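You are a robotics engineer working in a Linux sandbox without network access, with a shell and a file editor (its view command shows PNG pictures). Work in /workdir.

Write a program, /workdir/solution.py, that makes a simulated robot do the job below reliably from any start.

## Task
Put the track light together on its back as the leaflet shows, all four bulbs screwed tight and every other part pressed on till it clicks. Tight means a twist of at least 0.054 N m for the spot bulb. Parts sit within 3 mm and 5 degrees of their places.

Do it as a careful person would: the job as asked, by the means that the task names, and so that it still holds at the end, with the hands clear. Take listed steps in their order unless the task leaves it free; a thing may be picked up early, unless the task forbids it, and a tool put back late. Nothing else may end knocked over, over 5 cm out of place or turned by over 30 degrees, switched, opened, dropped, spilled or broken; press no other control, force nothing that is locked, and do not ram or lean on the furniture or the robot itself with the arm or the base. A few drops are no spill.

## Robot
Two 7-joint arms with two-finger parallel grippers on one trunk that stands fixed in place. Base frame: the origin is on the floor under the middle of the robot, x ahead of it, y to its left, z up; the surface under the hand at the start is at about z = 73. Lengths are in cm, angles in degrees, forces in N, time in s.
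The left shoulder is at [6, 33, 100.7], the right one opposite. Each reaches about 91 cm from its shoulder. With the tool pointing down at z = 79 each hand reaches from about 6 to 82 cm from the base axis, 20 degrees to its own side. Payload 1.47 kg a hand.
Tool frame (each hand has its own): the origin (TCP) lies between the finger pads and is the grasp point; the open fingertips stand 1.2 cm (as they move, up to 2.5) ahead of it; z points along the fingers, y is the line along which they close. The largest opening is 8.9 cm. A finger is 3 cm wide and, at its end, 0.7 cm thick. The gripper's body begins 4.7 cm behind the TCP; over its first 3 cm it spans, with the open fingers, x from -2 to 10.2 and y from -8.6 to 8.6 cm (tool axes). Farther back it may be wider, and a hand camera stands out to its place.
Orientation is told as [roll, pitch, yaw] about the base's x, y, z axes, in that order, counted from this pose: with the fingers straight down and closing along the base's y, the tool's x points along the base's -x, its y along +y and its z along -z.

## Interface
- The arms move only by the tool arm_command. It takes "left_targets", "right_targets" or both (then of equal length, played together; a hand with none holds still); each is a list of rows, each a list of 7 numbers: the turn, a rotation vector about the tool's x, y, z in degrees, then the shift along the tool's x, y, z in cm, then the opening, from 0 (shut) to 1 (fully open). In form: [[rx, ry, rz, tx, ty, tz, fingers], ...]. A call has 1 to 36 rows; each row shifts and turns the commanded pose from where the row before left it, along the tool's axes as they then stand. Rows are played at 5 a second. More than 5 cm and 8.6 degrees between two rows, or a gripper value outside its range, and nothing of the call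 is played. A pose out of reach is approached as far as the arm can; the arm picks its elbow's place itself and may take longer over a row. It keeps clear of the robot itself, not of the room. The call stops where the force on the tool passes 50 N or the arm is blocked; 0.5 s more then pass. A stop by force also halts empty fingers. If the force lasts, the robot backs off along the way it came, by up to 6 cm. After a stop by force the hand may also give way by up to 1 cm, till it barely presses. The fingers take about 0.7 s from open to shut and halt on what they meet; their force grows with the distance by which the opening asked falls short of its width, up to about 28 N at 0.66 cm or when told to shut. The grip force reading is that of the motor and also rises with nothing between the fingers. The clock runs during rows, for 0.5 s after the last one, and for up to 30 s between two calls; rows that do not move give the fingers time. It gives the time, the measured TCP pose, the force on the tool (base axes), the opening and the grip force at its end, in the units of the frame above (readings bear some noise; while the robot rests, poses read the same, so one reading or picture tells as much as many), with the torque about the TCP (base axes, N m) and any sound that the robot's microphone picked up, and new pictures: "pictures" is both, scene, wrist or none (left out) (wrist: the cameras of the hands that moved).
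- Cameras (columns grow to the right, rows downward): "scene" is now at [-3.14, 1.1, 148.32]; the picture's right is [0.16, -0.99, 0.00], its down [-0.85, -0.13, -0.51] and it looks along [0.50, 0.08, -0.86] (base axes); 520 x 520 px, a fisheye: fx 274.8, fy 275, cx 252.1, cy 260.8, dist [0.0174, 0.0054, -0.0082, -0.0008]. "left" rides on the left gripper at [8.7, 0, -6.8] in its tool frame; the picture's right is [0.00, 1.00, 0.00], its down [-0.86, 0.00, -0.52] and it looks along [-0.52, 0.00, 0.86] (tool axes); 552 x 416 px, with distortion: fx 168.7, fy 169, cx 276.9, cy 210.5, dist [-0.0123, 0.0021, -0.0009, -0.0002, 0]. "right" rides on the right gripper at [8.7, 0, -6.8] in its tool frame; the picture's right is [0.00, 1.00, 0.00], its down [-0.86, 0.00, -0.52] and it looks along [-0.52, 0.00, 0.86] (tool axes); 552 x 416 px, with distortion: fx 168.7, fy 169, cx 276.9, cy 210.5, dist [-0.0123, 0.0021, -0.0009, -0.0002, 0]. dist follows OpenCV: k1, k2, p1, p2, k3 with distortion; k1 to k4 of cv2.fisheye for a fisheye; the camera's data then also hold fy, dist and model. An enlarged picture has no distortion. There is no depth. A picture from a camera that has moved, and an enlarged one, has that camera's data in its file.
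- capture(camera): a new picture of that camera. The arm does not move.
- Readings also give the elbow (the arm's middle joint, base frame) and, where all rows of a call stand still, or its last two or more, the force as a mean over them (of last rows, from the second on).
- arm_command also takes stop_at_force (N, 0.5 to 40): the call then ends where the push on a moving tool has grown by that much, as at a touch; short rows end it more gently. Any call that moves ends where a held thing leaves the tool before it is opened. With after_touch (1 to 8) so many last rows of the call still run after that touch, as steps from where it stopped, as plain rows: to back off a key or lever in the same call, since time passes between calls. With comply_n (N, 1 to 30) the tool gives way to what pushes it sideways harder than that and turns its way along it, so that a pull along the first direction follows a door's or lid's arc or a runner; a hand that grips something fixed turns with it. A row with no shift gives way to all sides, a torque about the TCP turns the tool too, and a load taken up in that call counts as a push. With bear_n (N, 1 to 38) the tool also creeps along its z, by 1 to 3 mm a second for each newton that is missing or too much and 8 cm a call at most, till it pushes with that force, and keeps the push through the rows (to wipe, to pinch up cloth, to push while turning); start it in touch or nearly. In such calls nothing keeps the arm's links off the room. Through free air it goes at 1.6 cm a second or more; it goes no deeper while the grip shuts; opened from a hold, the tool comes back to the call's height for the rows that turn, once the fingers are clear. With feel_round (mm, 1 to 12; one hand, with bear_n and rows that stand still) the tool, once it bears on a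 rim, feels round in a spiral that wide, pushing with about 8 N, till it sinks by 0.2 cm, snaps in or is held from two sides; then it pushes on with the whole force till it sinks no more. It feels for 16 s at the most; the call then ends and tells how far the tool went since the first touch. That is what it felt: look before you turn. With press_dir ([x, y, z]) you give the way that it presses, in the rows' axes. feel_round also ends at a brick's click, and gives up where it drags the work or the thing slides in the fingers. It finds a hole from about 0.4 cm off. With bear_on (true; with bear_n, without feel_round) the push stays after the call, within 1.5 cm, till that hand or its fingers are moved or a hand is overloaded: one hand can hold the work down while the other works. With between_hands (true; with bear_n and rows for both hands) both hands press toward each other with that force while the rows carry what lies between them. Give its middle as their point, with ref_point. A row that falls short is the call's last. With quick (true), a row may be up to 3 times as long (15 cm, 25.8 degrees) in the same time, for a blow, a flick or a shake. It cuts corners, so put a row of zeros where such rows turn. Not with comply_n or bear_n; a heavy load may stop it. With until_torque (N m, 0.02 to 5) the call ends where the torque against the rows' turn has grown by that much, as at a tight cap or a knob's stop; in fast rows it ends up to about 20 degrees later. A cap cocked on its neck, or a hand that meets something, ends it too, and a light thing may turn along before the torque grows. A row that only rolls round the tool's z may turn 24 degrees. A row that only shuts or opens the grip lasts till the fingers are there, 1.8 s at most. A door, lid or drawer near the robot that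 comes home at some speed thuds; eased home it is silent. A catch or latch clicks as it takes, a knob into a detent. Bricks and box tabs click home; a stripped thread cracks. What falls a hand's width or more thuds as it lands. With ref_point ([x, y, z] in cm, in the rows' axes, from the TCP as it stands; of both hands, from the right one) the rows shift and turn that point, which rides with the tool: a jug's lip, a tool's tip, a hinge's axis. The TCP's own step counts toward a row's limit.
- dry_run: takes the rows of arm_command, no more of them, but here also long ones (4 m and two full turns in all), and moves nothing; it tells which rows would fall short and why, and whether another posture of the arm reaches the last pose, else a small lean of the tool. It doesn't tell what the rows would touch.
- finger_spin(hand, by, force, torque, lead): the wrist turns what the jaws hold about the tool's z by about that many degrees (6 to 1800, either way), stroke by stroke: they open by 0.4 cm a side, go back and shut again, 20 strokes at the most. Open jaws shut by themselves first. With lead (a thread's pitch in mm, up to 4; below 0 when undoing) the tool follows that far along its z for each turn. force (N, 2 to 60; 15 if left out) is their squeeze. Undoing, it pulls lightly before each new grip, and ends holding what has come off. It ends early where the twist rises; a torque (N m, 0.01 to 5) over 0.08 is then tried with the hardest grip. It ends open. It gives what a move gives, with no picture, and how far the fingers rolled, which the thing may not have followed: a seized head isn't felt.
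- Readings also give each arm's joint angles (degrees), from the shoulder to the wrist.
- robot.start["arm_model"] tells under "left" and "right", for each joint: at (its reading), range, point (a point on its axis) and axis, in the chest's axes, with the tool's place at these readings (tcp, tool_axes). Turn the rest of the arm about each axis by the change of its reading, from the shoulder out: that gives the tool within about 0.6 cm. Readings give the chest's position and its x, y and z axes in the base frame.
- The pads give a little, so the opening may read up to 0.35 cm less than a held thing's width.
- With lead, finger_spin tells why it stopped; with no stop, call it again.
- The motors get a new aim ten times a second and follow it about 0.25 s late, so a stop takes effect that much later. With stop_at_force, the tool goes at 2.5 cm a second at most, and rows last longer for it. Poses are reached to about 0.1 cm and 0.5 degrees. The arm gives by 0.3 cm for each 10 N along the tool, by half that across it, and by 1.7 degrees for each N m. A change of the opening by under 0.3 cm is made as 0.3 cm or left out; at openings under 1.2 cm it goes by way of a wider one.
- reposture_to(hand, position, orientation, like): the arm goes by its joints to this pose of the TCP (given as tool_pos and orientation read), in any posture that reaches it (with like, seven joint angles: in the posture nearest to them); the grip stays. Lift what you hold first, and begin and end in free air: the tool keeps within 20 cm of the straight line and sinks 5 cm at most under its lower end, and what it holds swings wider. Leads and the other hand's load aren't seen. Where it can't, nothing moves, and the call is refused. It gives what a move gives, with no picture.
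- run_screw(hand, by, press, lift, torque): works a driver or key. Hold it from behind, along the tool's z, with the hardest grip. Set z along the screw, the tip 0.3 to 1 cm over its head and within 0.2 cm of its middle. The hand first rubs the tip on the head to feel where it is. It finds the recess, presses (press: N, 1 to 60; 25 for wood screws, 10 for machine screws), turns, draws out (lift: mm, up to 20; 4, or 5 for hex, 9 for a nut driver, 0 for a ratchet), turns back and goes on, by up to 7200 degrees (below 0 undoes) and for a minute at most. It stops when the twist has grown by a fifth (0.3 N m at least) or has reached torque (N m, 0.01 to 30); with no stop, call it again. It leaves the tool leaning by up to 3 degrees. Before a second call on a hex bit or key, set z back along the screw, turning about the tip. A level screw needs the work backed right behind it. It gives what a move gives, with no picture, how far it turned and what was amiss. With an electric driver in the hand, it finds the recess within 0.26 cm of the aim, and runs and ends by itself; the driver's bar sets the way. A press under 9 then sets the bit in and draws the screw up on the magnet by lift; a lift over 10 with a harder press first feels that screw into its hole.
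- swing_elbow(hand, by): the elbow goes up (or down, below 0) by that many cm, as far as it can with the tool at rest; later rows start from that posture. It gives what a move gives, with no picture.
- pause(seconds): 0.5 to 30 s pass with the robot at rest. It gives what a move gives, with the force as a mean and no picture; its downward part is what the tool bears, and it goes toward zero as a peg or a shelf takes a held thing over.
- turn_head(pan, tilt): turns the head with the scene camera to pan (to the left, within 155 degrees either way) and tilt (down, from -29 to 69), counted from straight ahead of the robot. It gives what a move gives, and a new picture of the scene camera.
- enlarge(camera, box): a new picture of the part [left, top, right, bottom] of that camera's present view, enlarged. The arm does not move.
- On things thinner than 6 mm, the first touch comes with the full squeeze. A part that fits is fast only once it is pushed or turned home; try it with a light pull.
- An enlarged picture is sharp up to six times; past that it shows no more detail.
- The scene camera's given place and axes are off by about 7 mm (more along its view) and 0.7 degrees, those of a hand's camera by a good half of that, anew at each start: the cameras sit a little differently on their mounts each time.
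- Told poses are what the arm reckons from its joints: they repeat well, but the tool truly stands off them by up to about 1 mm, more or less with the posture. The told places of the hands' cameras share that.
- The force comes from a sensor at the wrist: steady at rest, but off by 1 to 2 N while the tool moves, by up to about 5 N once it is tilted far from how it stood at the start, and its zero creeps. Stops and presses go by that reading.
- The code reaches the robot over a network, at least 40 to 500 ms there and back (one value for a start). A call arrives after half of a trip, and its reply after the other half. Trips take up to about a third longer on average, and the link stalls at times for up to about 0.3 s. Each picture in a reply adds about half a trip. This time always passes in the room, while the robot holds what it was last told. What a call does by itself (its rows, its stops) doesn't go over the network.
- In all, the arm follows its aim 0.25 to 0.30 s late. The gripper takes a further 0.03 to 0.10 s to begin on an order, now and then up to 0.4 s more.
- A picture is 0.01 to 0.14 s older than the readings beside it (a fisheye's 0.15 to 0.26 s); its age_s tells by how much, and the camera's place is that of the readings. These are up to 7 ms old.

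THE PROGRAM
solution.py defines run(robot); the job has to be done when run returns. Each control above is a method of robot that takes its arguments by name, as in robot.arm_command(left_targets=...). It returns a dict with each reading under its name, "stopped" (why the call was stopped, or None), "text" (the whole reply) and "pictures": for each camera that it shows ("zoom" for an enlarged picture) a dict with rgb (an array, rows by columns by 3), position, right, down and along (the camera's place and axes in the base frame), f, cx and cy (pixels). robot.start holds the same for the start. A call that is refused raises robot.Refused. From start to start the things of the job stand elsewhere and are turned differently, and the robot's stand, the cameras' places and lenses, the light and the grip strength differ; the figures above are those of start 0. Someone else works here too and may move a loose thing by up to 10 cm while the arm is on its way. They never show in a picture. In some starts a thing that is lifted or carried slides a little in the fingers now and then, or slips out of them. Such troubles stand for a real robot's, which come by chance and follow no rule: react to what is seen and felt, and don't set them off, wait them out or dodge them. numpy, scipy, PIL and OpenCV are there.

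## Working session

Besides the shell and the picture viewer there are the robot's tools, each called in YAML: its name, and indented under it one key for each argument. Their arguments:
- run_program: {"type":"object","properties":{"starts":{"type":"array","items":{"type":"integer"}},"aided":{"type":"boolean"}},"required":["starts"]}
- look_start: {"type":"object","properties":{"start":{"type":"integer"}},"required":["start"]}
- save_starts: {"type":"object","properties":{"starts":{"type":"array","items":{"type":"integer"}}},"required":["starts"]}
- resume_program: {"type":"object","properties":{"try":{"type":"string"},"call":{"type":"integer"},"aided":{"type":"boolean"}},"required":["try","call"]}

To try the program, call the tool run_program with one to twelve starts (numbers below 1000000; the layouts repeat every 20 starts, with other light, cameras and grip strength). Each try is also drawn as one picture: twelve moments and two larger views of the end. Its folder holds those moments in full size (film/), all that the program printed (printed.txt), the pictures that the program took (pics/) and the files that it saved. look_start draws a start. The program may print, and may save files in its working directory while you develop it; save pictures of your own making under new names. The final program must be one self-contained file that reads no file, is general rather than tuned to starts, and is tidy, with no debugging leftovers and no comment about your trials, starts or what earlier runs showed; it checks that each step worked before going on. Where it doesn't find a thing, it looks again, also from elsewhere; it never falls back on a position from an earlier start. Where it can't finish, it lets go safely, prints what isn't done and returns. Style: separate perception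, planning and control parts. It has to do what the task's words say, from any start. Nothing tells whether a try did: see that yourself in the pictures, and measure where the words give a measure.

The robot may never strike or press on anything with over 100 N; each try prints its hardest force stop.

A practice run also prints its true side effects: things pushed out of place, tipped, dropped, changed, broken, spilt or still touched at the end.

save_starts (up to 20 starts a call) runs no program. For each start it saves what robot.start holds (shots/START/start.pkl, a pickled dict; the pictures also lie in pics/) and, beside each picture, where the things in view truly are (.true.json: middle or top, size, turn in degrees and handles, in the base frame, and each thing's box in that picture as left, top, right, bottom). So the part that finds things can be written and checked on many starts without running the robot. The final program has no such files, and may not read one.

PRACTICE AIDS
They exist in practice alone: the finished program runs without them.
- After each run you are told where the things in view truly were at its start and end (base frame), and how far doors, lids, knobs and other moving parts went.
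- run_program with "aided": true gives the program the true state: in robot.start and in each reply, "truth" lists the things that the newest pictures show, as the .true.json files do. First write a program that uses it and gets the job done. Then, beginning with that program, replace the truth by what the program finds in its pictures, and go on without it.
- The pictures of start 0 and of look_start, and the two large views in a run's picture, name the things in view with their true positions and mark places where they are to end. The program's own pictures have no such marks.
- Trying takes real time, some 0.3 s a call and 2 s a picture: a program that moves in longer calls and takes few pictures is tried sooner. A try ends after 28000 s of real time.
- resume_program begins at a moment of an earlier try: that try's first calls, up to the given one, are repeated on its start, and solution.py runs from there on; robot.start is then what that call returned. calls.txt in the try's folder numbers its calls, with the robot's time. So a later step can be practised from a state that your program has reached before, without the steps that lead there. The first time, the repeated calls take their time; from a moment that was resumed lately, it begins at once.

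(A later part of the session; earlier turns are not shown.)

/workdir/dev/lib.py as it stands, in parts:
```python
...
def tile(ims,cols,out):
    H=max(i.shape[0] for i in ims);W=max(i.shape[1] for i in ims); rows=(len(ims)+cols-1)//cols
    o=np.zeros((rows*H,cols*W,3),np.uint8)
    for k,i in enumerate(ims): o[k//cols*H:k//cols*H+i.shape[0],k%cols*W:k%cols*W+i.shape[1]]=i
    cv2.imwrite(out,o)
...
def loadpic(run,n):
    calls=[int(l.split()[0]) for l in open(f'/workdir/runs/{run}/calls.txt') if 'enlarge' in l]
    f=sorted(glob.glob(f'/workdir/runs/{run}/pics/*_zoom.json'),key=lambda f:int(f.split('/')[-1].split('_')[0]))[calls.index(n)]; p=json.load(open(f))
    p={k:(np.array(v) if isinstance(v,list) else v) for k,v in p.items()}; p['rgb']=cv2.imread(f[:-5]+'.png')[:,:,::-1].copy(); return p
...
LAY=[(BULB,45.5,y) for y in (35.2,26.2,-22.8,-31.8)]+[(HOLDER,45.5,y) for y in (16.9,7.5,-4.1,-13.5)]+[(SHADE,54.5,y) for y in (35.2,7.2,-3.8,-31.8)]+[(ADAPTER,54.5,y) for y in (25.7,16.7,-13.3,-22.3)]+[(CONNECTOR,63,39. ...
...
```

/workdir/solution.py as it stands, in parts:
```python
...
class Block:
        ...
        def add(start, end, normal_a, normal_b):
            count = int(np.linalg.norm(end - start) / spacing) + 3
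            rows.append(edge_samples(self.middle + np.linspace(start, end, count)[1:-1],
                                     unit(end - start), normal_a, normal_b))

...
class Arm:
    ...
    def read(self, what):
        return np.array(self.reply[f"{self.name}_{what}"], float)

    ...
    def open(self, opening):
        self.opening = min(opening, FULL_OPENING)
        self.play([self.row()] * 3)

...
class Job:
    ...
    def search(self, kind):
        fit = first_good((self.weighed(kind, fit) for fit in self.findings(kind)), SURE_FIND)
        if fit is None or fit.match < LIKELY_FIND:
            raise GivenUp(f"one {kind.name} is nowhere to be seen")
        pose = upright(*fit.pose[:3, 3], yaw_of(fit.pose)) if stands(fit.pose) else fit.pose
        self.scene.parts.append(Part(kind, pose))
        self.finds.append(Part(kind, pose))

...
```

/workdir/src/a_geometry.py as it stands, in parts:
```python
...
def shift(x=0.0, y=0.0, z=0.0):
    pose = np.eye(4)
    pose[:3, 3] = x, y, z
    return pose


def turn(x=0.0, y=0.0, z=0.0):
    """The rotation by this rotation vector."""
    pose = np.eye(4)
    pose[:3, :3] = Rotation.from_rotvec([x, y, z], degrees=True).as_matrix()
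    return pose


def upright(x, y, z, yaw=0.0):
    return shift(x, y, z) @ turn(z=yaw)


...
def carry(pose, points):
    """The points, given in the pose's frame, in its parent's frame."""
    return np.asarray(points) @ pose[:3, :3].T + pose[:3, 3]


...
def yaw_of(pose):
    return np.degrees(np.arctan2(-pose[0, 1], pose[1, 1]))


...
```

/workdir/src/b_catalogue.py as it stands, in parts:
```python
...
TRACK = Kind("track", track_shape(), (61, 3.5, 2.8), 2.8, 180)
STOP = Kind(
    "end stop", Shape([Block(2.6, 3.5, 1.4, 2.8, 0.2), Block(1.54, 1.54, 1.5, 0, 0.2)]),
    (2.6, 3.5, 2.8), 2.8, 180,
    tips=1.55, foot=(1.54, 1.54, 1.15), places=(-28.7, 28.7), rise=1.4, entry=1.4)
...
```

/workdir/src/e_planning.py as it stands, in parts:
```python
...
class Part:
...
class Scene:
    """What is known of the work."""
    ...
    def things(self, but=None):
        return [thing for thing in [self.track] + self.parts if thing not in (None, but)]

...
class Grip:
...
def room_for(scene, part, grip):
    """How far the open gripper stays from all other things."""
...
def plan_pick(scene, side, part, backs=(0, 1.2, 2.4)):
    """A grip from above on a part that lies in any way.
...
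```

View /tmp/m.png

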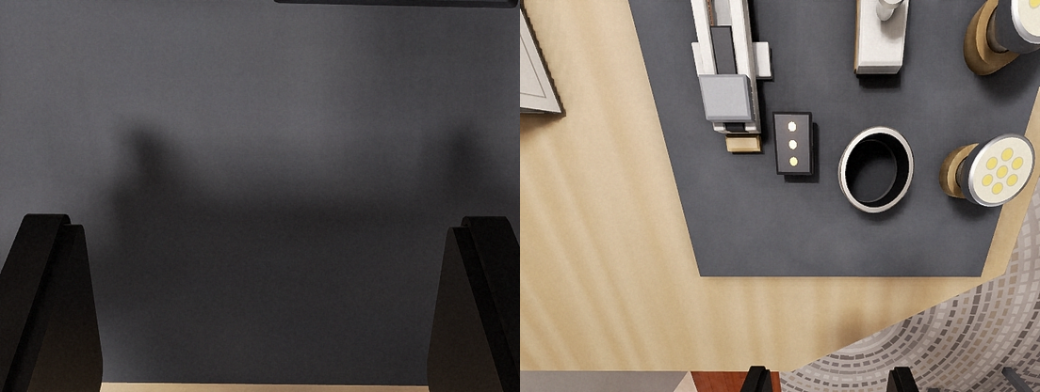

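```bash
cd /workdir; cat src/[a-z]_*.py > solution.py; python3 - <<'EOF'
import ast, re, collections
src = open('solution.py').read(); tree = ast.parse(src)
used = collections.Counter()
for n in ast.walk(tree):
    if isinstance(n, ast.Name) and isinstance(n.ctx, ast.Load): used[n.id] += 1
    if isinstance(n, ast.Attribute) and isinstance(n.ctx, ast.Load): used[n.attr] += 1
defs = set()
for n in ast.walk(tree):
    if isinstance(n, (ast.FunctionDef, ast.ClassDef)): defs.add(n.name)
    if isinstance(n, ast.Name) and isinstance(n.ctx, ast.Store): defs.add(n.id)
    if isinstance(n, ast.Attribute) and isinstance(n.ctx, ast.Store): defs.add(n.attr)
    if isinstance(n, ast.alias): defs.add(n.asname or n.name)
print('unused:', sorted(d for d in defs if not used[d]))
for f in ast.walk(tree):
    if isinstance(f, ast.FunctionDef):
        loads = {n.id for n in ast.walk(f) if isinstance(n, ast.Name) and isinstance(n.ctx, ast.Load)}
        st = {n.id for n in ast.walk(f) if isinstance(n, ast.Name) and isinstance(n.ctx, ast.Store)} | {a.arg for a in f.args.args}
        if st - loads - {'_', 'self'}: print(f.name, st - loads - {'_', 'self'})
print(len(src.splitlines()), 'lines; longest', max(map(len, src.splitlines())))
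print([l.strip() for l in src.splitlines() if re.search(r'open\(|print\(|truth|debug|trial|\brun \d|start \d', l)])
EOF
python3 -c "import solution; print(solution.run)"
```

```text
unused: ['_', '__init__', 'run']
flanks {'eye'}
1854 lines; longest 100
['def open(self, opening):', 'arm.open(max(grip.opening, arm.width + 1))', 'empty.open(empty.width + PLAY)', 'arm.open(arm.width + PLAY)', 'print(f"{kind.name}: {trouble}")', 'print(f"Given up: {reason}")', 'print(f"The hand isn\'t parked: {trouble}")', 'print("Not done: " + ", ".join(undone) if undone else "The track light is put together.")']
<function run at 0x7f080de68ea0>
```

run_program:
  starts: [72,73,74,75,76,77,78,79,80,81,82,83]

```text
start 72: the program ran to its end; ended at 1207 s after 533 calls; force stops 0; side effects: none; picture: runs/031_start72/film.png
truly, at the start (base frame, cm): end stop middle [70.8, 39.2, 76.2], turned -90.0 degrees; track adapter middle [54.5, 25.7, 78.8], turned -90.0 degrees; track adapter middle [54.5, -13.3, 78.8], turned -90.0 degrees; track adapter middle [54.5, -22.3, 78.8], turned -90.0 degrees; end stop middle [70.8, -35.8, 76.2], turned -90.0 degrees; lamp holder middle [45.5, 16.9, 77.2], turned -90.0 degrees; lamp holder middle [45.5, -4.1, 77.2], turned -90.0 degrees; power connector middle [63.0, 39.2, 76.2], turned -90.0 degrees; lamp holder middle [45.5, -13.5, 77.2], turned -90.0 degrees; spot bulb middle [45.5, 35.2, 78.3], turned -90.0 degrees; connector cover middle [63.5, -36.6, 76.9], turned -90.0 degrees; spot bulb middle [45.5, -22.8, 78.3], turned -90.0 degrees; spot bulb middle [45.5, -31.8, 78.3], turned -90.0 degrees; lamp shade middle [54.5, 35.2, 77.7], turned -90.0 degrees; track adapter middle [54.5, 16.7, 78.8], turned -90.0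 degrees; lamp shade middle [54.5, -3.8, 77.7], turned -90.0 degrees
truly, at the end (base frame, cm): end stop middle [65.9, 30.4, 77.6], turned -90.0 degrees; track adapter middle [65.9, 24.2, 80.2], turned -90.0 degrees; track adapter middle [66.0, -10.3, 80.2], turned -91.0 degrees; track adapter middle [66.0, -20.8, 80.2], turned -90.0 degrees; end stop middle [66.0, -27.0, 77.6], turned -90.0 degrees; lamp holder middle [65.9, 24.2, 85.2], turned -104.0 degrees; lamp holder middle [66.0, -10.3, 85.2], turned -101.0 degrees; power connector middle [66.0, 1.6, 77.6], turned -90.0 degrees; lamp holder middle [66.0, -20.8, 85.2], turned -106.0 degrees; spot bulb middle [66.0, 13.7, 88.4], turned -101.0 degrees; connector cover middle [66.0, 1.7, 77.7], turned -90.0 degrees; spot bulb middle [66.1, -20.8, 88.4], turned -105.0 degrees; spot bulb middle [66.1, -10.3, 88.4], turned -98.0 degrees; lamp shade middle [65.9, 24.2, 89.5], turned -90.0 degrees; track adapter middle [66.0, 13.7, 80.2], turned -90.0 degrees; lamp shade middle [66.1, -10.3, 89.5], turned -90.0 degrees
The track light is put together.

start 73: the program ran to its end; ended at 1138 s after 536 calls; force stops 0; side effects: none; picture: runs/031_start73/film.png
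truly, at the start (base frame, cm): end stop middle [70.8, 39.2, 76.2], turned -90.0 degrees; track adapter middle [54.5, 25.7, 78.8], turned -90.0 degrees; track adapter middle [54.5, -13.3, 78.8], turned -90.0 degrees; track adapter middle [54.5, -22.3, 78.8], turned -90.0 degrees; end stop middle [70.8, -35.8, 76.2], turned -90.0 degrees; lamp holder middle [45.5, 16.9, 77.2], turned -90.0 degrees; lamp holder middle [45.5, -4.1, 77.2], turned -90.0 degrees; power connector middle [63.0, 39.2, 76.2], turned -90.0 degrees; lamp holder middle [45.5, -13.5, 77.2], turned -90.0 degrees; spot bulb middle [45.5, 35.2, 78.3], turned -90.0 degrees; connector cover middle [63.5, -36.6, 76.9], turned -90.0 degrees; spot bulb middle [45.5, -22.8, 78.3], turned -90.0 degrees; spot bulb middle [45.5, -31.8, 78.3], turned -90.0 degrees; lamp shade middle [54.5, 35.2, 77.7], turned -90.0 degrees; track adapter middle [54.5, 16.7, 78.8], turned -90.0 degrees; lamp shade middle [54.5, -3.8, 77.7], turned -90.0 degrees
truly, at the end (base frame, cm): end stop middle [65.8, 30.4, 77.6], turned -89.0 degrees; track adapter middle [65.9, 24.2, 80.2], turned -89.0 degrees; track adapter middle [66.2, -10.3, 80.2], turned -90.0 degrees; track adapter middle [66.3, -20.8, 80.2], turned -89.0 degrees; end stop middle [66.3, -27.0, 77.6], turned -89.0 degrees; lamp holder middle [65.9, 24.2, 85.2], turned -99.0 degrees; lamp holder middle [66.2, -10.3, 85.2], turned -96.0 degrees; power connector middle [66.1, 1.7, 77.6], turned -89.0 degrees; lamp holder middle [66.3, -20.8, 85.2], turned -112.0 degrees; spot bulb middle [66.0, 13.7, 88.4], turned -95.0 degrees; connector cover middle [66.1, 1.7, 77.7], turned -89.0 degrees; spot bulb middle [66.3, -20.8, 88.4], turned -113.0 degrees; spot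 bulb middle [66.2, -10.3, 88.4], turned -96.0 degrees; lamp shade middle [65.9, 24.2, 89.5], turned -90.0 degrees; track adapter middle [66.0, 13.7, 80.2], turned -90.0 degrees; lamp shade middle [66.2, -10.3, 89.5], turned -90.0 degrees
The track light is put together.

start 74: the program ran to its end; ended at 2280 s after 789 calls; force stops 0; side effects: none; picture: runs/031_start74/film.png
truly, at the start (base frame, cm): end stop middle [70.8, 39.2, 76.2], turned -90.0 degrees; track adapter middle [54.5, 25.7, 78.8], turned -90.0 degrees; track adapter middle [54.5, -13.3, 78.8], turned -90.0 degrees; track adapter middle [54.5, -22.3, 78.8], turned -90.0 degrees; end stop middle [70.8, -35.8, 76.2], turned -90.0 degrees; lamp holder middle [45.5, 16.9, 77.2], turned -90.0 degrees; lamp holder middle [45.5, -4.1, 77.2], turned -90.0 degrees; power connector middle [63.0, 39.2, 76.2], turned -90.0 degrees; lamp holder middle [45.5, -13.5, 77.2], turned -90.0 degrees; spot bulb middle [45.5, 35.2, 78.3], turned -90.0 degrees; connector cover middle [63.5, -36.6, 76.9], turned -90.0 degrees; spot bulb middle [45.5, -22.8, 78.3], turned -90.0 degrees; spot bulb middle [45.5, -31.8, 78.3], turned -90.0 degrees; lamp shade middle [54.5, 35.2, 77.7], turned -90.0 degrees; track adapter middle [54.5, 16.7, 78.8], turned -90.0 degrees; lamp shade middle [54.5, -3.8, 77.7], turned -90.0 degrees
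truly, at the end (base frame, cm): end stop middle [71.0, 32.9, 76.1], turned -81.0 degrees; track adapter middle [54.5, 25.7, 78.8], turned -90.0 degrees; track adapter middle [54.5, -13.3, 78.8], turned -90.0 degrees; track adapter middle [54.5, -22.3, 78.8], turned -90.0 degrees; end stop middle [66.0, -27.0, 77.6], turned -90.0 degrees; lamp holder middle [45.5, 16.9, 77.2], turned -90.0 degrees; lamp holder middle [45.5, -4.1, 77.2], turned -90.0 degrees; power connector middle [63.0, 39.2, 76.2], turned -90.0 degrees; lamp holder middle [45.5, -13.5, 77.2], turned -90.0 degrees; spot bulb middle [45.5, 35.2, 78.3], turned -90.0 degrees; connector cover middle [63.5, -36.6, 76.9], turned -90.0 degrees; spot bulb middle [45.5, -22.8, 78.3], turned -90.0 degrees; spot bulb middle [45.5, -31.8, 78.3], turned -90.0 degrees; lamp shade middle [54.5, 35.2, 77.7], turned -90.0 degrees; track adapter middle [54.5, 16.7, 78.8], turned -90.0 degrees; lamp shade middle [54.5, -3.8, 77.7], turned -90.0 degrees
end stop: it isn't where it was
end stop: it can't be gripped
end stop: it can't be gripped
end stop: it can't be gripped
end stop: it can't be gripped
end stop: it can't be gripped
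end stop: the arm doesn't get there
end stop: the arm doesn't get there
Given up: one end stop can't be put on
Not done: 1 x end stop, 1 x power connector, 1 x cover, 4 x adapter, 4 x holder, 4 x bulb, 4 x shade

start 75: the program ran to its end; ended at 1179 s after 540 calls; force stops 0; side effects: none; picture: runs/031_start75/film.png
truly, at the start (base frame, cm): end stop middle [70.8, 39.2, 76.2], turned -90.0 degrees; track adapter middle [54.5, 25.7, 78.8], turned -90.0 degrees; track adapter middle [54.5, -13.3, 78.8], turned -90.0 degrees; track adapter middle [54.5, -22.3, 78.8], turned -90.0 degrees; end stop middle [70.8, -35.8, 76.2], turned -90.0 degrees; lamp holder middle [45.5, 16.9, 77.2], turned -90.0 degrees; lamp holder middle [45.5, -4.1, 77.2], turned -90.0 degrees; power connector middle [63.0, 39.2, 76.2], turned -90.0 degrees; lamp holder middle [45.5, -13.5, 77.2], turned -90.0 degrees; spot bulb middle [45.5, 35.2, 78.3], turned -90.0 degrees; connector cover middle [63.5, -36.6, 76.9], turned -90.0 degrees; spot bulb middle [45.5, -22.8, 78.3], turned -90.0 degrees; spot bulb middle [45.5, -31.8, 78.3], turned -90.0 degrees; lamp shade middle [54.5, 35.2, 77.7], turned -90.0 degrees; track adapter middle [54.5, 16.7, 78.8], turned -90.0 degrees; lamp shade middle [54.5, -3.8, 77.7], turned -90.0 degrees
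truly, at the end (base frame, cm): end stop middle [65.9, 30.4, 77.6], turned -90.0 degrees; track adapter middle [65.9, 24.2, 80.2], turned -90.0 degrees; track adapter middle [66.0, -10.3, 80.2], turned -90.0 degrees; track adapter middle [66.0, -20.8, 80.2], turned -90.0 degrees; end stop middle [66.0, -27.0, 77.6], turned -90.0 degrees; lamp holder middle [65.9, 24.2, 85.2], turned -103.0 degrees; lamp holder middle [66.0, -10.3, 85.2], turned -109.0 degrees; power connector middle [65.9, 1.7, 77.6], turned -90.0 degrees; lamp holder middle [66.0, -20.8, 85.2], turned -99.0 degrees; spot bulb middle [65.9, 13.7, 88.4], turned -104.0 degrees; connector cover middle [65.9, 1.7, 77.7], turned -90.0 degrees; spot bulb middle [66.0, -20.8, 88.4], turned -100.0 degrees; spot bulb middle [66.0, -10.3, 88.4], turned -109.0 degrees; lamp shade middle [65.9, 24.2, 89.5], turned -90.0 degrees; track adapter middle [65.9, 13.7, 80.2], turned -90.0 degrees; lamp shade middle [66.0, -10.3, 89.5], turned -89.0 degrees
The track light is put together.

start 76: the program ran to its end; ended at 1315 s after 536 calls; force stops 0; side effects: none; picture: runs/031_start76/film.png
truly, at the start (base frame, cm): end stop middle [70.8, 39.2, 76.2], turned -90.0 degrees; track adapter middle [54.5, 25.7, 78.8], turned -90.0 degrees; track adapter middle [54.5, -13.3, 78.8], turned -90.0 degrees; track adapter middle [54.5, -22.3, 78.8], turned -90.0 degrees; end stop middle [70.8, -35.8, 76.2], turned -90.0 degrees; lamp holder middle [45.5, 16.9, 77.2], turned -90.0 degrees; lamp holder middle [45.5, -4.1, 77.2], turned -90.0 degrees; power connector middle [63.0, 39.2, 76.2], turned -90.0 degrees; lamp holder middle [45.5, -13.5, 77.2], turned -90.0 degrees; spot bulb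 middle [45.5, 35.2, 78.3], turned -90.0 degrees; connector cover middle [63.5, -36.6, 76.9], turned -90.0 degrees; spot bulb middle [45.5, -22.8, 78.3], turned -90.0 degrees; spot bulb middle [45.5, -31.8, 78.3], turned -90.0 degrees; lamp shade middle [54.5, 35.2, 77.7], turned -90.0 degrees; track adapter middle [54.5, 16.7, 78.8], turned -90.0 degrees; lamp shade middle [54.5, -3.8, 77.7], turned -90.0 degrees
truly, at the end (base frame, cm): end stop middle [65.9, 30.4, 77.6], turned -90.0 degrees; track adapter middle [65.9, 24.2, 80.2], turned -90.0 degrees; track adapter middle [66.0, -10.3, 80.2], turned -90.0 degrees; track adapter middle [66.0, -20.8, 80.2], turned -90.0 degrees; end stop middle [66.0, -27.0, 77.6], turned -90.0 degrees; lamp holder middle [65.9, 24.2, 85.2], turned -101.0 degrees; lamp holder middle [66.0, -10.3, 85.2], turned -121.0 degrees; power connector middle [66.0, 1.7, 77.6], turned -90.0 degrees; lamp holder middle [66.0, -20.8, 85.2], turned -101.0 degrees; spot bulb middle [65.9, 13.7, 88.4], turned -95.0 degrees; connector cover middle [66.0, 1.7, 77.7], turned -90.0 degrees; spot bulb middle [66.0, -20.8, 88.4], turned -93.0 degrees; spot bulb middle [66.0, -10.3, 88.4], turned -121.0 degrees; lamp shade middle [65.9, 24.2, 89.5], turned -89.0 degrees; track adapter middle [65.9, 13.7, 80.2], turned -90.0 degrees; lamp shade middle [66.0, -10.3, 89.5], turned -91.0 degrees
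The track light is put together.

start 77: the program ran to its end; ended at 1213 s after 536 calls; force stops 0; side effects: none; picture: runs/031_start77/film.png
truly, at the start (base frame, cm): end stop middle [70.8, 39.2, 76.2], turned -90.0 degrees; track adapter middle [54.5, 25.7, 78.8], turned -90.0 degrees; track adapter middle [54.5, -13.3, 78.8], turned -90.0 degrees; track adapter middle [54.5, -22.3, 78.8], turned -90.0 degrees; end stop middle [70.8, -35.8, 76.2], turned -90.0 degrees; lamp holder middle [45.5, 16.9, 77.2], turned -90.0 degrees; lamp holder middle [45.5, -4.1, 77.2], turned -90.0 degrees; power connector middle [63.0, 39.2, 76.2], turned -90.0 degrees; lamp holder middle [45.5, -13.5, 77.2], turned -90.0 degrees; spot bulb middle [45.5, 35.2, 78.3], turned -90.0 degrees; connector cover middle [63.5, -36.6, 76.9], turned -90.0 degrees; spot bulb middle [45.5, -22.8, 78.3], turned -90.0 degrees; spot bulb middle [45.5, -31.8, 78.3], turned -90.0 degrees; lamp shade middle [54.5, 35.2, 77.7], turned -90.0 degrees; track adapter middle [54.5, 16.7, 78.8], turned -90.0 degrees; lamp shade middle [54.5, -3.8, 77.7], turned -90.0 degrees
truly, at the end (base frame, cm): end stop middle [65.9, 30.4, 77.6], turned -90.0 degrees; track adapter middle [65.9, 24.2, 80.2], turned -90.0 degrees; track adapter middle [65.9, -10.3, 80.2], turned -90.0 degrees; track adapter middle [65.9, -20.8, 80.2], turned -90.0 degrees; end stop middle [65.9, -27.0, 77.6], turned -90.0 degrees; lamp holder middle [65.9, 24.2, 85.2], turned -106.0 degrees; lamp holder middle [66.0, -10.3, 85.2], turned -99.0 degrees; power connector middle [65.9, 1.6, 77.6], turned -90.0 degrees; lamp holder middle [66.0, -20.8, 85.2], turned -103.0 degrees; spot bulb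 middle [65.9, 13.7, 88.4], turned -116.0 degrees; connector cover middle [65.9, 1.7, 77.7], turned -90.0 degrees; spot bulb middle [66.0, -20.8, 88.4], turned -102.0 degrees; spot bulb middle [66.0, -10.3, 88.4], turned -98.0 degrees; lamp shade middle [66.0, 24.2, 89.5], turned -90.0 degrees; track adapter middle [65.9, 13.7, 80.2], turned -90.0 degrees; lamp shade middle [66.0, -10.3, 89.5], turned -90.0 degrees
The track light is put together.

start 78: the program ran to its end; ended at 1238 s after 534 calls; force stops 0; side effects: none; picture: runs/031_start78/film.png
truly, at the start (base frame, cm): end stop middle [70.8, 39.2, 76.2], turned -90.0 degrees; track adapter middle [54.5, 25.7, 78.8], turned -90.0 degrees; track adapter middle [54.5, -13.3, 78.8], turned -90.0 degrees; track adapter middle [54.5, -22.3, 78.8], turned -90.0 degrees; end stop middle [70.8, -35.8, 76.2], turned -90.0 degrees; lamp holder middle [45.5, 16.9, 77.2], turned -90.0 degrees; lamp holder middle [45.5, -4.1, 77.2], turned -90.0 degrees; power connector middle [63.0, 39.2, 76.2], turned -90.0 degrees; lamp holder middle [45.5, -13.5, 77.2], turned -90.0 degrees; spot bulb middle [45.5, 35.2, 78.3], turned -90.0 degrees; connector cover middle [63.5, -36.6, 76.9], turned -90.0 degrees; spot bulb middle [45.5, -22.8, 78.3], turned -90.0 degrees; spot bulb middle [45.5, -31.8, 78.3], turned -90.0 degrees; lamp shade middle [54.5, 35.2, 77.7], turned -90.0 degrees; track adapter middle [54.5, 16.7, 78.8], turned -90.0 degrees; lamp shade middle [54.5, -3.8, 77.7], turned -90.0 degrees
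truly, at the end (base frame, cm): end stop middle [66.0, 30.4, 77.6], turned -90.0 degrees; track adapter middle [66.0, 24.2, 80.2], turned -90.0 degrees; track adapter middle [65.9, -10.3, 80.2], turned -90.0 degrees; track adapter middle [65.9, -20.8, 80.2], turned -90.0 degrees; end stop middle [65.9, -27.0, 77.6], turned -90.0 degrees; lamp holder middle [66.0, 24.2, 85.2], turned -104.0 degrees; lamp holder middle [65.9, -10.3, 85.2], turned -97.0 degrees; power connector middle [65.9, 1.7, 77.6], turned -90.0 degrees; lamp holder middle [65.9, -20.8, 85.2], turned -105.0 degrees; spot bulb middle [66.0, 13.7, 88.4], turned -96.0 degrees; connector cover middle [65.9, 1.7, 77.7], turned -90.0 degrees; spot bulb middle [65.9, -20.8, 88.4], turned -105.0 degrees; spot bulb middle [65.9, -10.3, 88.4], turned -96.0 degrees; lamp shade middle [66.0, 24.2, 89.5], turned -90.0 degrees; track adapter middle [66.0, 13.7, 80.2], turned -90.0 degrees; lamp shade middle [65.9, -10.3, 89.5], turned -90.0 degrees
The track light is put together.

start 79: the program ran to its end; ended at 1195 s after 544 calls; force stops 0; side effects: none; picture: runs/031_start79/film.png
truly, at the start (base frame, cm): end stop middle [70.8, 39.2, 76.2], turned -90.0 degrees; track adapter middle [54.5, 25.7, 78.8], turned -90.0 degrees; track adapter middle [54.5, -13.3, 78.8], turned -90.0 degrees; track adapter middle [54.5, -22.3, 78.8], turned -90.0 degrees; end stop middle [70.8, -35.8, 76.2], turned -90.0 degrees; lamp holder middle [45.5, 16.9, 77.2], turned -90.0 degrees; lamp holder middle [45.5, -4.1, 77.2], turned -90.0 degrees; power connector middle [63.0, 39.2, 76.2], turned -90.0 degrees; lamp holder middle [45.5, -13.5, 77.2], turned -90.0 degrees; spot bulb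 middle [45.5, 35.2, 78.3], turned -90.0 degrees; connector cover middle [63.5, -36.6, 76.9], turned -90.0 degrees; spot bulb middle [45.5, -22.8, 78.3], turned -90.0 degrees; spot bulb middle [45.5, -31.8, 78.3], turned -90.0 degrees; lamp shade middle [54.5, 35.2, 77.7], turned -90.0 degrees; track adapter middle [54.5, 16.7, 78.8], turned -90.0 degrees; lamp shade middle [54.5, -3.8, 77.7], turned -90.0 degrees
truly, at the end (base frame, cm): end stop middle [66.3, 30.5, 77.6], turned -90.0 degrees; track adapter middle [66.3, 24.3, 80.2], turned -91.0 degrees; track adapter middle [66.0, -10.2, 80.2], turned -91.0 degrees; track adapter middle [65.9, -20.7, 80.2], turned -90.0 degrees; end stop middle [65.9, -26.9, 77.6], turned -91.0 degrees; lamp holder middle [66.3, 24.3, 85.2], turned -103.0 degrees; lamp holder middle [66.0, -10.2, 85.2], turned -99.0 degrees; power connector middle [66.1, 1.7, 77.6], turned -90.0 degrees; lamp holder middle [65.9, -20.7, 85.2], turned -93.0 degrees; spot bulb middle [66.2, 13.8, 88.4], turned -105.0 degrees; connector cover middle [66.1, 1.8, 77.7], turned -90.0 degrees; spot bulb middle [65.9, -20.7, 88.4], turned -94.0 degrees; spot bulb middle [66.0, -10.2, 88.4], turned -98.0 degrees; lamp shade middle [66.3, 24.3, 89.5], turned -91.0 degrees; track adapter middle [66.2, 13.8, 80.2], turned -90.0 degrees; lamp shade middle [66.0, -10.2, 89.5], turned -90.0 degrees
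end stop: it isn't where it was
The track light is put together.

start 80: the program ran to its end; ended at 1149 s after 539 calls; force stops 0; side effects: none; picture: runs/031_start80/film.png
truly, at the start (base frame, cm): end stop middle [70.8, 39.2, 76.2], turned -90.0 degrees; track adapter middle [54.5, 25.7, 78.8], turned -90.0 degrees; track adapter middle [54.5, -13.3, 78.8], turned -90.0 degrees; track adapter middle [54.5, -22.3, 78.8], turned -90.0 degrees; end stop middle [70.8, -35.8, 76.2], turned -90.0 degrees; lamp holder middle [45.5, 16.9, 77.2], turned -90.0 degrees; lamp holder middle [45.5, -4.1, 77.2], turned -90.0 degrees; power connector middle [63.0, 39.2, 76.2], turned -90.0 degrees; lamp holder middle [45.5, -13.5, 77.2], turned -90.0 degrees; spot bulb middle [45.5, 35.2, 78.3], turned -90.0 degrees; connector cover middle [63.5, -36.6, 76.9], turned -90.0 degrees; spot bulb middle [45.5, -22.8, 78.3], turned -90.0 degrees; spot bulb middle [45.5, -31.8, 78.3], turned -90.0 degrees; lamp shade middle [54.5, 35.2, 77.7], turned -90.0 degrees; track adapter middle [54.5, 16.7, 78.8], turned -90.0 degrees; lamp shade middle [54.5, -3.8, 77.7], turned -90.0 degrees
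truly, at the end (base frame, cm): end stop middle [66.0, 30.4, 77.6], turned -90.0 degrees; track adapter middle [66.0, 24.2, 80.2], turned -91.0 degrees; track adapter middle [66.0, -10.3, 80.2], turned -90.0 degrees; track adapter middle [66.0, -20.8, 80.2], turned -90.0 degrees; end stop middle [66.0, -27.0, 77.6], turned -90.0 degrees; lamp holder middle [66.0, 24.2, 85.2], turned -106.0 degrees; lamp holder middle [66.0, -10.3, 85.2], turned -120.0 degrees; power connector middle [66.0, 1.6, 77.6], turned -90.0 degrees; lamp holder middle [66.0, -20.8, 85.2], turned -89.0 degrees; spot bulb middle [66.0, 13.7, 88.4], turned -97.0 degrees; connector cover middle [66.0, 1.7, 77.7], turned -90.0 degrees; spot bulb middle [66.0, -20.8, 88.4], turned -96.0 degrees; spot bulb middle [66.0, -10.3, 88.4], turned -120.0 degrees; lamp shade middle [66.0, 24.2, 89.5], turned -90.0 degrees; track adapter middle [66.0, 13.7, 80.2], turned -90.0 degrees; lamp shade middle [66.0, -10.3, 89.5], turned -90.0 degrees
The track light is put together.

start 81: the program ran to its end; ended at 1273 s after 548 calls; force stops 0; side effects: none; picture: runs/031_start81/film.png
truly, at the start (base frame, cm): end stop middle [70.8, 39.2, 76.2], turned -90.0 degrees; track adapter middle [54.5, 25.7, 78.8], turned -90.0 degrees; track adapter middle [54.5, -13.3, 78.8], turned -90.0 degrees; track adapter middle [54.5, -22.3, 78.8], turned -90.0 degrees; end stop middle [70.8, -35.8, 76.2], turned -90.0 degrees; lamp holder middle [45.5, 16.9, 77.2], turned -90.0 degrees; lamp holder middle [45.5, -4.1, 77.2], turned -90.0 degrees; power connector middle [63.0, 39.2, 76.2], turned -90.0 degrees; lamp holder middle [45.5, -13.5, 77.2], turned -90.0 degrees; spot bulb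 middle [45.5, 35.2, 78.3], turned -90.0 degrees; connector cover middle [63.5, -36.6, 76.9], turned -90.0 degrees; spot bulb middle [45.5, -22.8, 78.3], turned -90.0 degrees; spot bulb middle [45.5, -31.8, 78.3], turned -90.0 degrees; lamp shade middle [54.5, 35.2, 77.7], turned -90.0 degrees; track adapter middle [54.5, 16.7, 78.8], turned -90.0 degrees; lamp shade middle [54.5, -3.8, 77.7], turned -90.0 degrees
truly, at the end (base frame, cm): end stop middle [65.9, 30.4, 77.6], turned -90.0 degrees; track adapter middle [65.9, 24.2, 80.2], turned -90.0 degrees; track adapter middle [65.9, -10.3, 80.2], turned -90.0 degrees; track adapter middle [65.9, -20.8, 80.2], turned -90.0 degrees; end stop middle [65.9, -27.0, 77.6], turned -90.0 degrees; lamp holder middle [65.9, 24.2, 85.2], turned -117.0 degrees; lamp holder middle [65.9, -10.3, 85.2], turned -95.0 degrees; power connector middle [65.9, 1.7, 77.6], turned -90.0 degrees; lamp holder middle [65.9, -20.8, 85.2], turned -99.0 degrees; spot bulb middle [66.0, 13.7, 88.4], turned -96.0 degrees; connector cover middle [65.9, 1.7, 77.7], turned -90.0 degrees; spot bulb middle [65.9, -20.8, 88.4], turned -97.0 degrees; spot bulb middle [65.9, -10.3, 88.4], turned -95.0 degrees; lamp shade middle [65.9, 24.2, 89.5], turned -90.0 degrees; track adapter middle [65.9, 13.7, 80.2], turned -90.0 degrees; lamp shade middle [65.9, -10.3, 89.5], turned -90.0 degrees
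holder: it isn't where it was
The track light is put together.

start 82: the program ran to its end; ended at 1127 s after 543 calls; force stops 0; side effects: none; picture: runs/031_start82/film.png
truly, at the start (base frame, cm): end stop middle [70.8, 39.2, 76.2], turned -90.0 degrees; track adapter middle [54.5, 25.7, 78.8], turned -90.0 degrees; track adapter middle [54.5, -13.3, 78.8], turned -90.0 degrees; track adapter middle [54.5, -22.3, 78.8], turned -90.0 degrees; end stop middle [70.8, -35.8, 76.2], turned -90.0 degrees; lamp holder middle [45.5, 16.9, 77.2], turned -90.0 degrees; lamp holder middle [45.5, -4.1, 77.2], turned -90.0 degrees; power connector middle [63.0, 39.2, 76.2], turned -90.0 degrees; lamp holder middle [45.5, -13.5, 77.2], turned -90.0 degrees; spot bulb middle [45.5, 35.2, 78.3], turned -90.0 degrees; connector cover middle [63.5, -36.6, 76.9], turned -90.0 degrees; spot bulb middle [45.5, -22.8, 78.3], turned -90.0 degrees; spot bulb middle [45.5, -31.8, 78.3], turned -90.0 degrees; lamp shade middle [54.5, 35.2, 77.7], turned -90.0 degrees; track adapter middle [54.5, 16.7, 78.8], turned -90.0 degrees; lamp shade middle [54.5, -3.8, 77.7], turned -90.0 degrees
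truly, at the end (base frame, cm): end stop middle [66.0, 30.4, 77.6], turned -90.0 degrees; track adapter middle [66.0, 24.2, 80.2], turned -90.0 degrees; track adapter middle [66.0, -10.3, 80.2], turned -90.0 degrees; track adapter middle [66.0, -20.8, 80.2], turned -90.0 degrees; end stop middle [66.0, -27.0, 77.6], turned -90.0 degrees; lamp holder middle [66.0, 24.2, 85.2], turned -105.0 degrees; lamp holder middle [66.1, -10.3, 85.2], turned -95.0 degrees; power connector middle [66.0, 1.7, 77.6], turned -90.0 degrees; lamp holder middle [66.0, -20.8, 85.2], turned -97.0 degrees; spot bulb middle [66.0, 13.7, 88.4], turned -95.0 degrees; connector cover middle [66.0, 1.7, 77.7], turned -90.0 degrees; spot bulb middle [66.0, -20.8, 88.4], turned -97.0 degrees; spot bulb middle [66.1, -10.3, 88.4], turned -95.0 degrees; lamp shade middle [66.0, 24.2, 89.5], turned -90.0 degrees; track adapter middle [66.0, 13.7, 80.2], turned -90.0 degrees; lamp shade middle [66.2, -10.3, 89.5], turned -90.0 degrees
The track light is put together.

start 83: the program ran to its end; ended at 1257 s after 579 calls; force stops 0; side effects: none; picture: runs/031_start83/film.png
truly, at the start (base frame, cm): end stop middle [70.8, 39.2, 76.2], turned -90.0 degrees; track adapter middle [54.5, 25.7, 78.8], turned -90.0 degrees; track adapter middle [54.5, -13.3, 78.8], turned -90.0 degrees; track adapter middle [54.5, -22.3, 78.8], turned -90.0 degrees; end stop middle [70.8, -35.8, 76.2], turned -90.0 degrees; lamp holder middle [45.5, 16.9, 77.2], turned -90.0 degrees; lamp holder middle [45.5, -4.1, 77.2], turned -90.0 degrees; power connector middle [63.0, 39.2, 76.2], turned -90.0 degrees; lamp holder middle [45.5, -13.5, 77.2], turned -90.0 degrees; spot bulb middle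 [45.5, 35.2, 78.3], turned -90.0 degrees; connector cover middle [63.5, -36.6, 76.9], turned -90.0 degrees; spot bulb middle [45.5, -22.8, 78.3], turned -90.0 degrees; spot bulb middle [45.5, -31.8, 78.3], turned -90.0 degrees; lamp shade middle [54.5, 35.2, 77.7], turned -90.0 degrees; track adapter middle [54.5, 16.7, 78.8], turned -90.0 degrees; lamp shade middle [54.5, -3.8, 77.7], turned -90.0 degrees
truly, at the end (base frame, cm): end stop middle [65.9, 30.4, 77.6], turned -90.0 degrees; track adapter middle [65.9, 24.2, 80.2], turned -89.0 degrees; track adapter middle [66.0, -10.3, 80.2], turned -90.0 degrees; track adapter middle [66.0, -20.8, 80.2], turned -89.0 degrees; end stop middle [66.0, -27.0, 77.6], turned 90.0 degrees; lamp holder middle [65.9, 24.2, 85.2], turned -101.0 degrees; lamp holder middle [66.0, -10.3, 85.2], turned -101.0 degrees; power connector middle [65.9, 1.6, 77.6], turned -90.0 degrees; lamp holder middle [66.0, -20.8, 85.2], turned -108.0 degrees; spot bulb middle [65.9, 13.7, 88.4], turned -97.0 degrees; connector cover middle [65.9, 1.7, 77.7], turned -90.0 degrees; spot bulb middle [66.0, -20.8, 88.4], turned -108.0 degrees; spot bulb middle [66.0, -10.3, 88.4], turned -97.0 degrees; lamp shade middle [65.9, 24.2, 89.5], turned -90.0 degrees; track adapter middle [65.9, 13.7, 80.2], turned -90.0 degrees; lamp shade middle [66.0, -10.3, 89.5], turned -90.0 degrees
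end stop: it isn't where it was
The track light is put together.
```

```bash
cd /workdir; cp solution.py dev/bak/final_031.py
ls runs/031_start74; sed -n '70,125p' runs/031_start74/calls.txt | cut -c1-200; ls runs/031_start74/pics | grep png | sed -n '30,50p' | tr '\n' ' '
```

```text
calls.txt
film
film.png
pics
printed.txt
solution.py
70 143.6 s arm_command
71 147.3 s arm_command
72 150.0 s arm_command
73 152.4 s arm_command
74 154.1 s arm_command
75 154.3 s enlarge
76 158.2 s arm_command
77 159.4 s reposture_to
78 162.4 s arm_command
79 165.9 s arm_command
80 166.1 s enlarge
81 170.8 s arm_command
82 171.0 s enlarge
83 173.1 s arm_command
84 173.3 s enlarge
85 190.4 s arm_command
86 190.6 s enlarge
87 192.7 s arm_command
88 192.9 s enlarge
89 199.8 s arm_command
90 203.2 s arm_command
91 203.4 s enlarge
92 204.6 s arm_command
93 206.7 s arm_command
94 208.0 s arm_command
95 209.4 s arm_command
96 210.7 s arm_command
97 210.9 s enlarge
98 212.0 s arm_command
99 214.1 s arm_command
100 215.5 s arm_command
101 216.8 s arm_command
102 218.2 s arm_command
103 218.4 s enlarge
104 219.6 s arm_command
105 221.7 s arm_command
106 223.0 s arm_command
107 224.4 s arm_command
108 227.3 s arm_command
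109 227.5 s enlarge
110 229.6 s arm_command
111 229.8 s enlarge
112 246.0 s arm_command
113 246.2 s enlarge
114 248.2 s arm_command
115 248.4 s enlarge
116 255.1 s arm_command
117 258.6 s arm_command
118 258.8 s enlarge
119 260.0 s arm_command
120 262.1 s arm_command
121 263.5 s arm_command
122 264.9 s arm_command
123 266.2 s arm_command
124 266.4 s enlarge
125 267.6 s arm_command
080_zoom.png 081_zoom.png 094_zoom.png 100_zoom.png 103_zoom.png 105_zoom.png 108_zoom.png 110_zoom.png 114_zoom.png 120_zoom.png 127_zoom.png 134_zoom.png 136_zoom.png 139_zoom.png 141_zoom.png 144_zoom.png 151_zoom.png 158_zoom.png 164_zoom.png 166_zoom.png 169_zoom.png 
```

View /workdir/runs/031_start74/film.png

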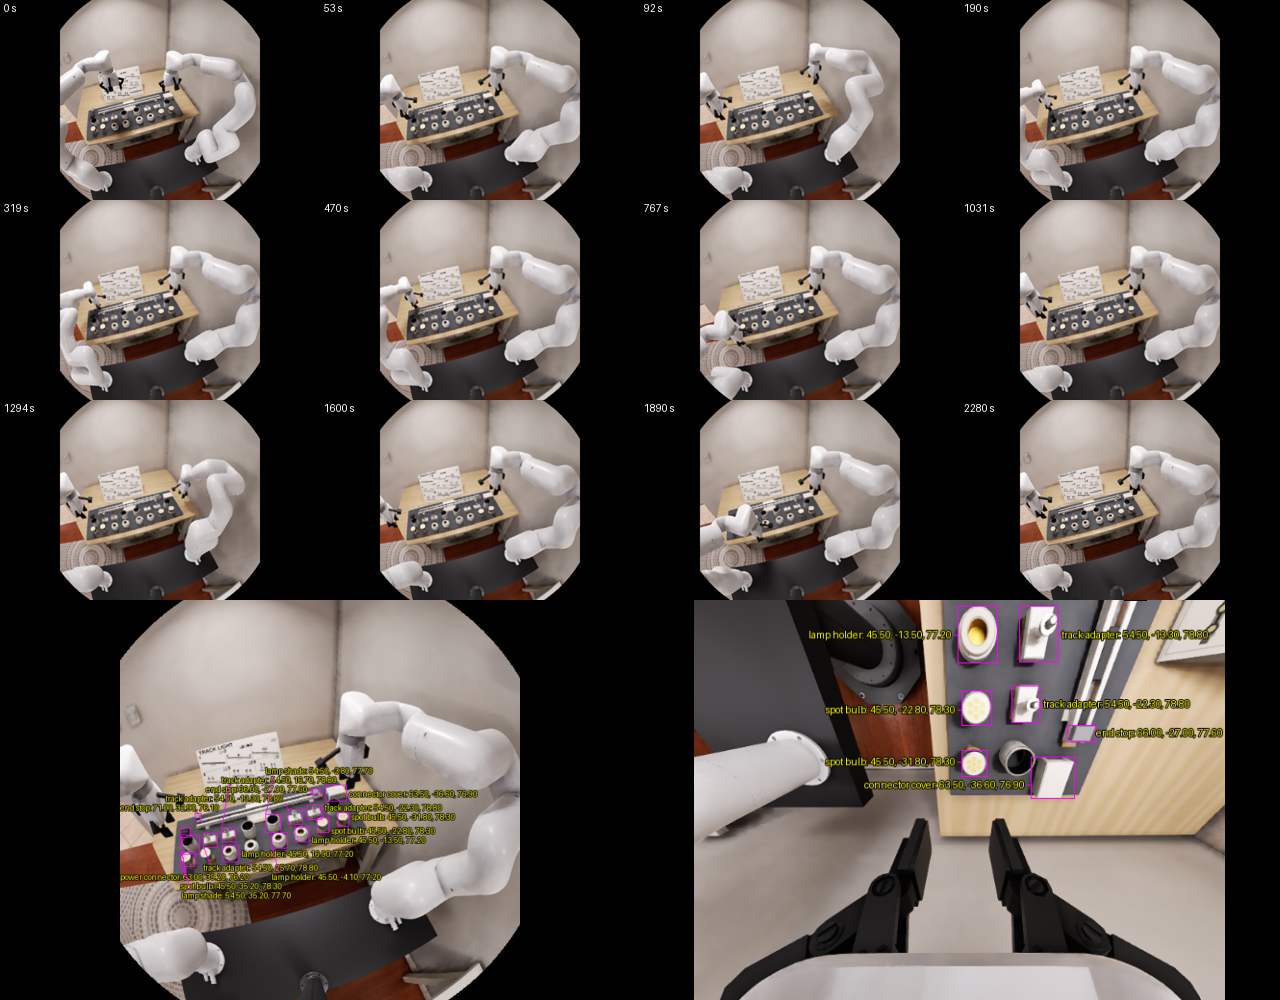

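```bash
cd /workdir; python3 -c "
exec(open('dev/lib.py').read())
ims=[]
for n in (80,84,88,91,97,103):
    p=loadpic('031_start74',n); im=cv2.resize(p['rgb'][:,:,::-1],(430,324),interpolation=cv2.INTER_AREA); cv2.putText(im,str(n),(5,15),0,0.5,(0,255,255),1); ims.append(im)
    print(n,p['position'],p['right'],p['down'])
tile(ims,3,'/tmp/m.png')"
```

```text
80 [70.84 30.46 87.66] [-1.     0.009 -0.002] [0.007 0.856 0.518]
84 [ 72.97  35.47 105.62] [-1.     0.001 -0.005] [-0.002  0.859  0.513]
88 [76.   28.16 93.55] [-1.     0.002 -0.   ] [0.001 0.855 0.518]
91 [72.74 22.68 87.58] [-0.987 -0.163 -0.002] [-0.14   0.845  0.516]
97 [72.66 22.74 87.52] [-0.988 -0.154 -0.002] [-0.133  0.847  0.515]
103 [72.66 22.78 87.51] [-0.988 -0.154 -0.002] [-0.133  0.847  0.515]
```

View /tmp/m.png

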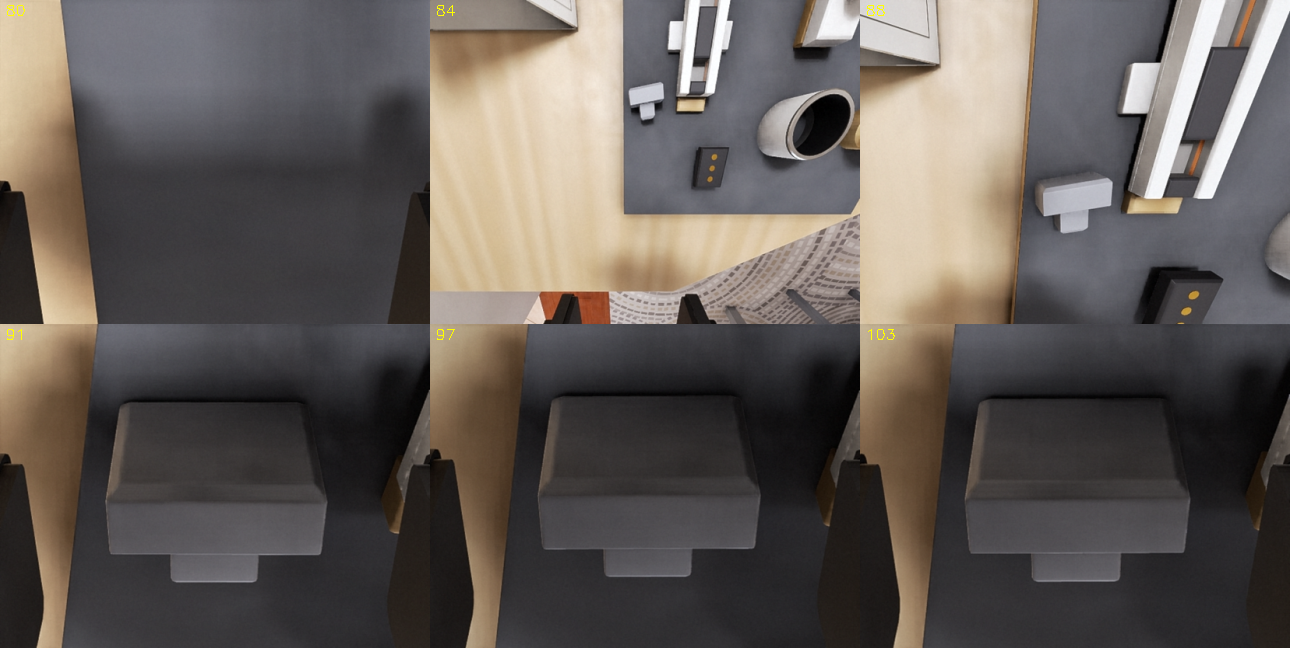

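```bash
cd /workdir; cat > dev/t74.py <<'EOF'
exec(open('dev/lib.py').read())
def scene0(skip=()):
    sc=Scene(mat=74.8); sc.track=Part(TRACK,upright(66,1.7,74.8,90))
    sc.parts=[Part(k,upright(x,y,74.8,90)) for k,x,y in LAY]
    sc.laid_out=[Part(t.kind,t.pose) for t in sc.things()]
    return sc
def lie(kind,x,y,yaw,tilt):
    pose=turn(z=yaw)@tilt@shift(*-kind.middle); pose[2,3]-=carry(pose,kind.shape.edges[:,:3])[:,2].min()
    return shift(x,y,74.8)@pose
if __name__=='__main__':
    sc=scene0(); p=[q for q in sc.parts if q.kind is STOP][0]
    p.pose=lie(STOP,71,32.9,-81,turn(y=90)); print(p.pose, p.middle)
    g=plan_pick(sc,1,p); print(g.tool[:3,3],yaw_of(g.tool),g.width,g.opening,room_for(sc,p,g))
    for play in (1.6,1.1,0.7): print(play,room_for(sc,p,Grip(g.tool,g.width,g.width+play)))
EOF
python3 dev/t74.py; grep -v '   \. ' runs/030_start63/log.txt | grep -n 'straddle' | head -3 | cut -c1-200;  grep -B4 'straddle end stop<70.38' runs/030_start63/log.txt | cut -c1-200
```

```text
[[ 0.     0.988  0.156 70.781]
 [-0.     0.156 -0.988 34.283]
 [-1.     0.     0.    76.1  ]
 [ 0.     0.     0.     1.   ]] [71.  32.9 76.1]
[71.258 31.27  77.733] 99.0 3.5 4.2 -0.047561158826119554
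1.6 -0.11195380652347353
1.1 -0.1843791122601175
0.7 -0.047561158826119554
55: 193.8 #73 < straddle end stop<70.85 39.33 74.69 y90.0 t0.0,0.0> grip<70.82 39.31 78.68 y89.8 t0.0,0.0> 3.50/5.10 -> True
65: 243.0 #94 < straddle end stop<70.38 -39.41 76.06 y95.8 t-5.8,84.0> grip<70.33 -38.78 77.64 y-84.1 t0.0,0.0> 3.50/4.20 -> True
70: 274.1 #106 < straddle end stop<69.10 -36.56 76.08 y-0.5 t87.9,-0.5> grip<72.15 -36.59 77.68 y-180.0 t0.0,0.0> 3.50/5.10 -> True
 238.3 #91    find_again end stop -> <70.39 -39.41 76.04 y95.9 t-5.9,84.1> m=0.88
 240.4 #92    . r arm_ 1  (70.37 -38.80 80.84) (0.20 0.00 -84.20) F (0.20 -0.40 0.50) T (0.04 0.03 0.01) w 4.20 q (7 45 -17 79 14 57 -109)
 243.0 #93    . r arm_ 8 {'stop_at_force': 10} (70.33 -38.88 77.63) (0.10 0.10 -84.20) F (0.90 -0.10 0.90) T (0.01 0.13 0.01) w 4.20 q (6 48 -16 80 15 53 -109)
 243.0 #94    refine_freely end stop <70.39 -39.41 76.04 y95.9 t-5.9,84.1> -> <70.38 -39.41 76.06 y95.8 t-5.8,84.0> m=0.89 chg [-0.01 0.01 0.02] [-0.25 -0.05 -0.02] each (0.89)
 243.0 #94 < straddle end stop<70.38 -39.41 76.06 y95.8 t-5.8,84.0> grip<70.33 -38.78 77.64 y-84.1 t0.0,0.0> 3.50/4.20 -> True
```

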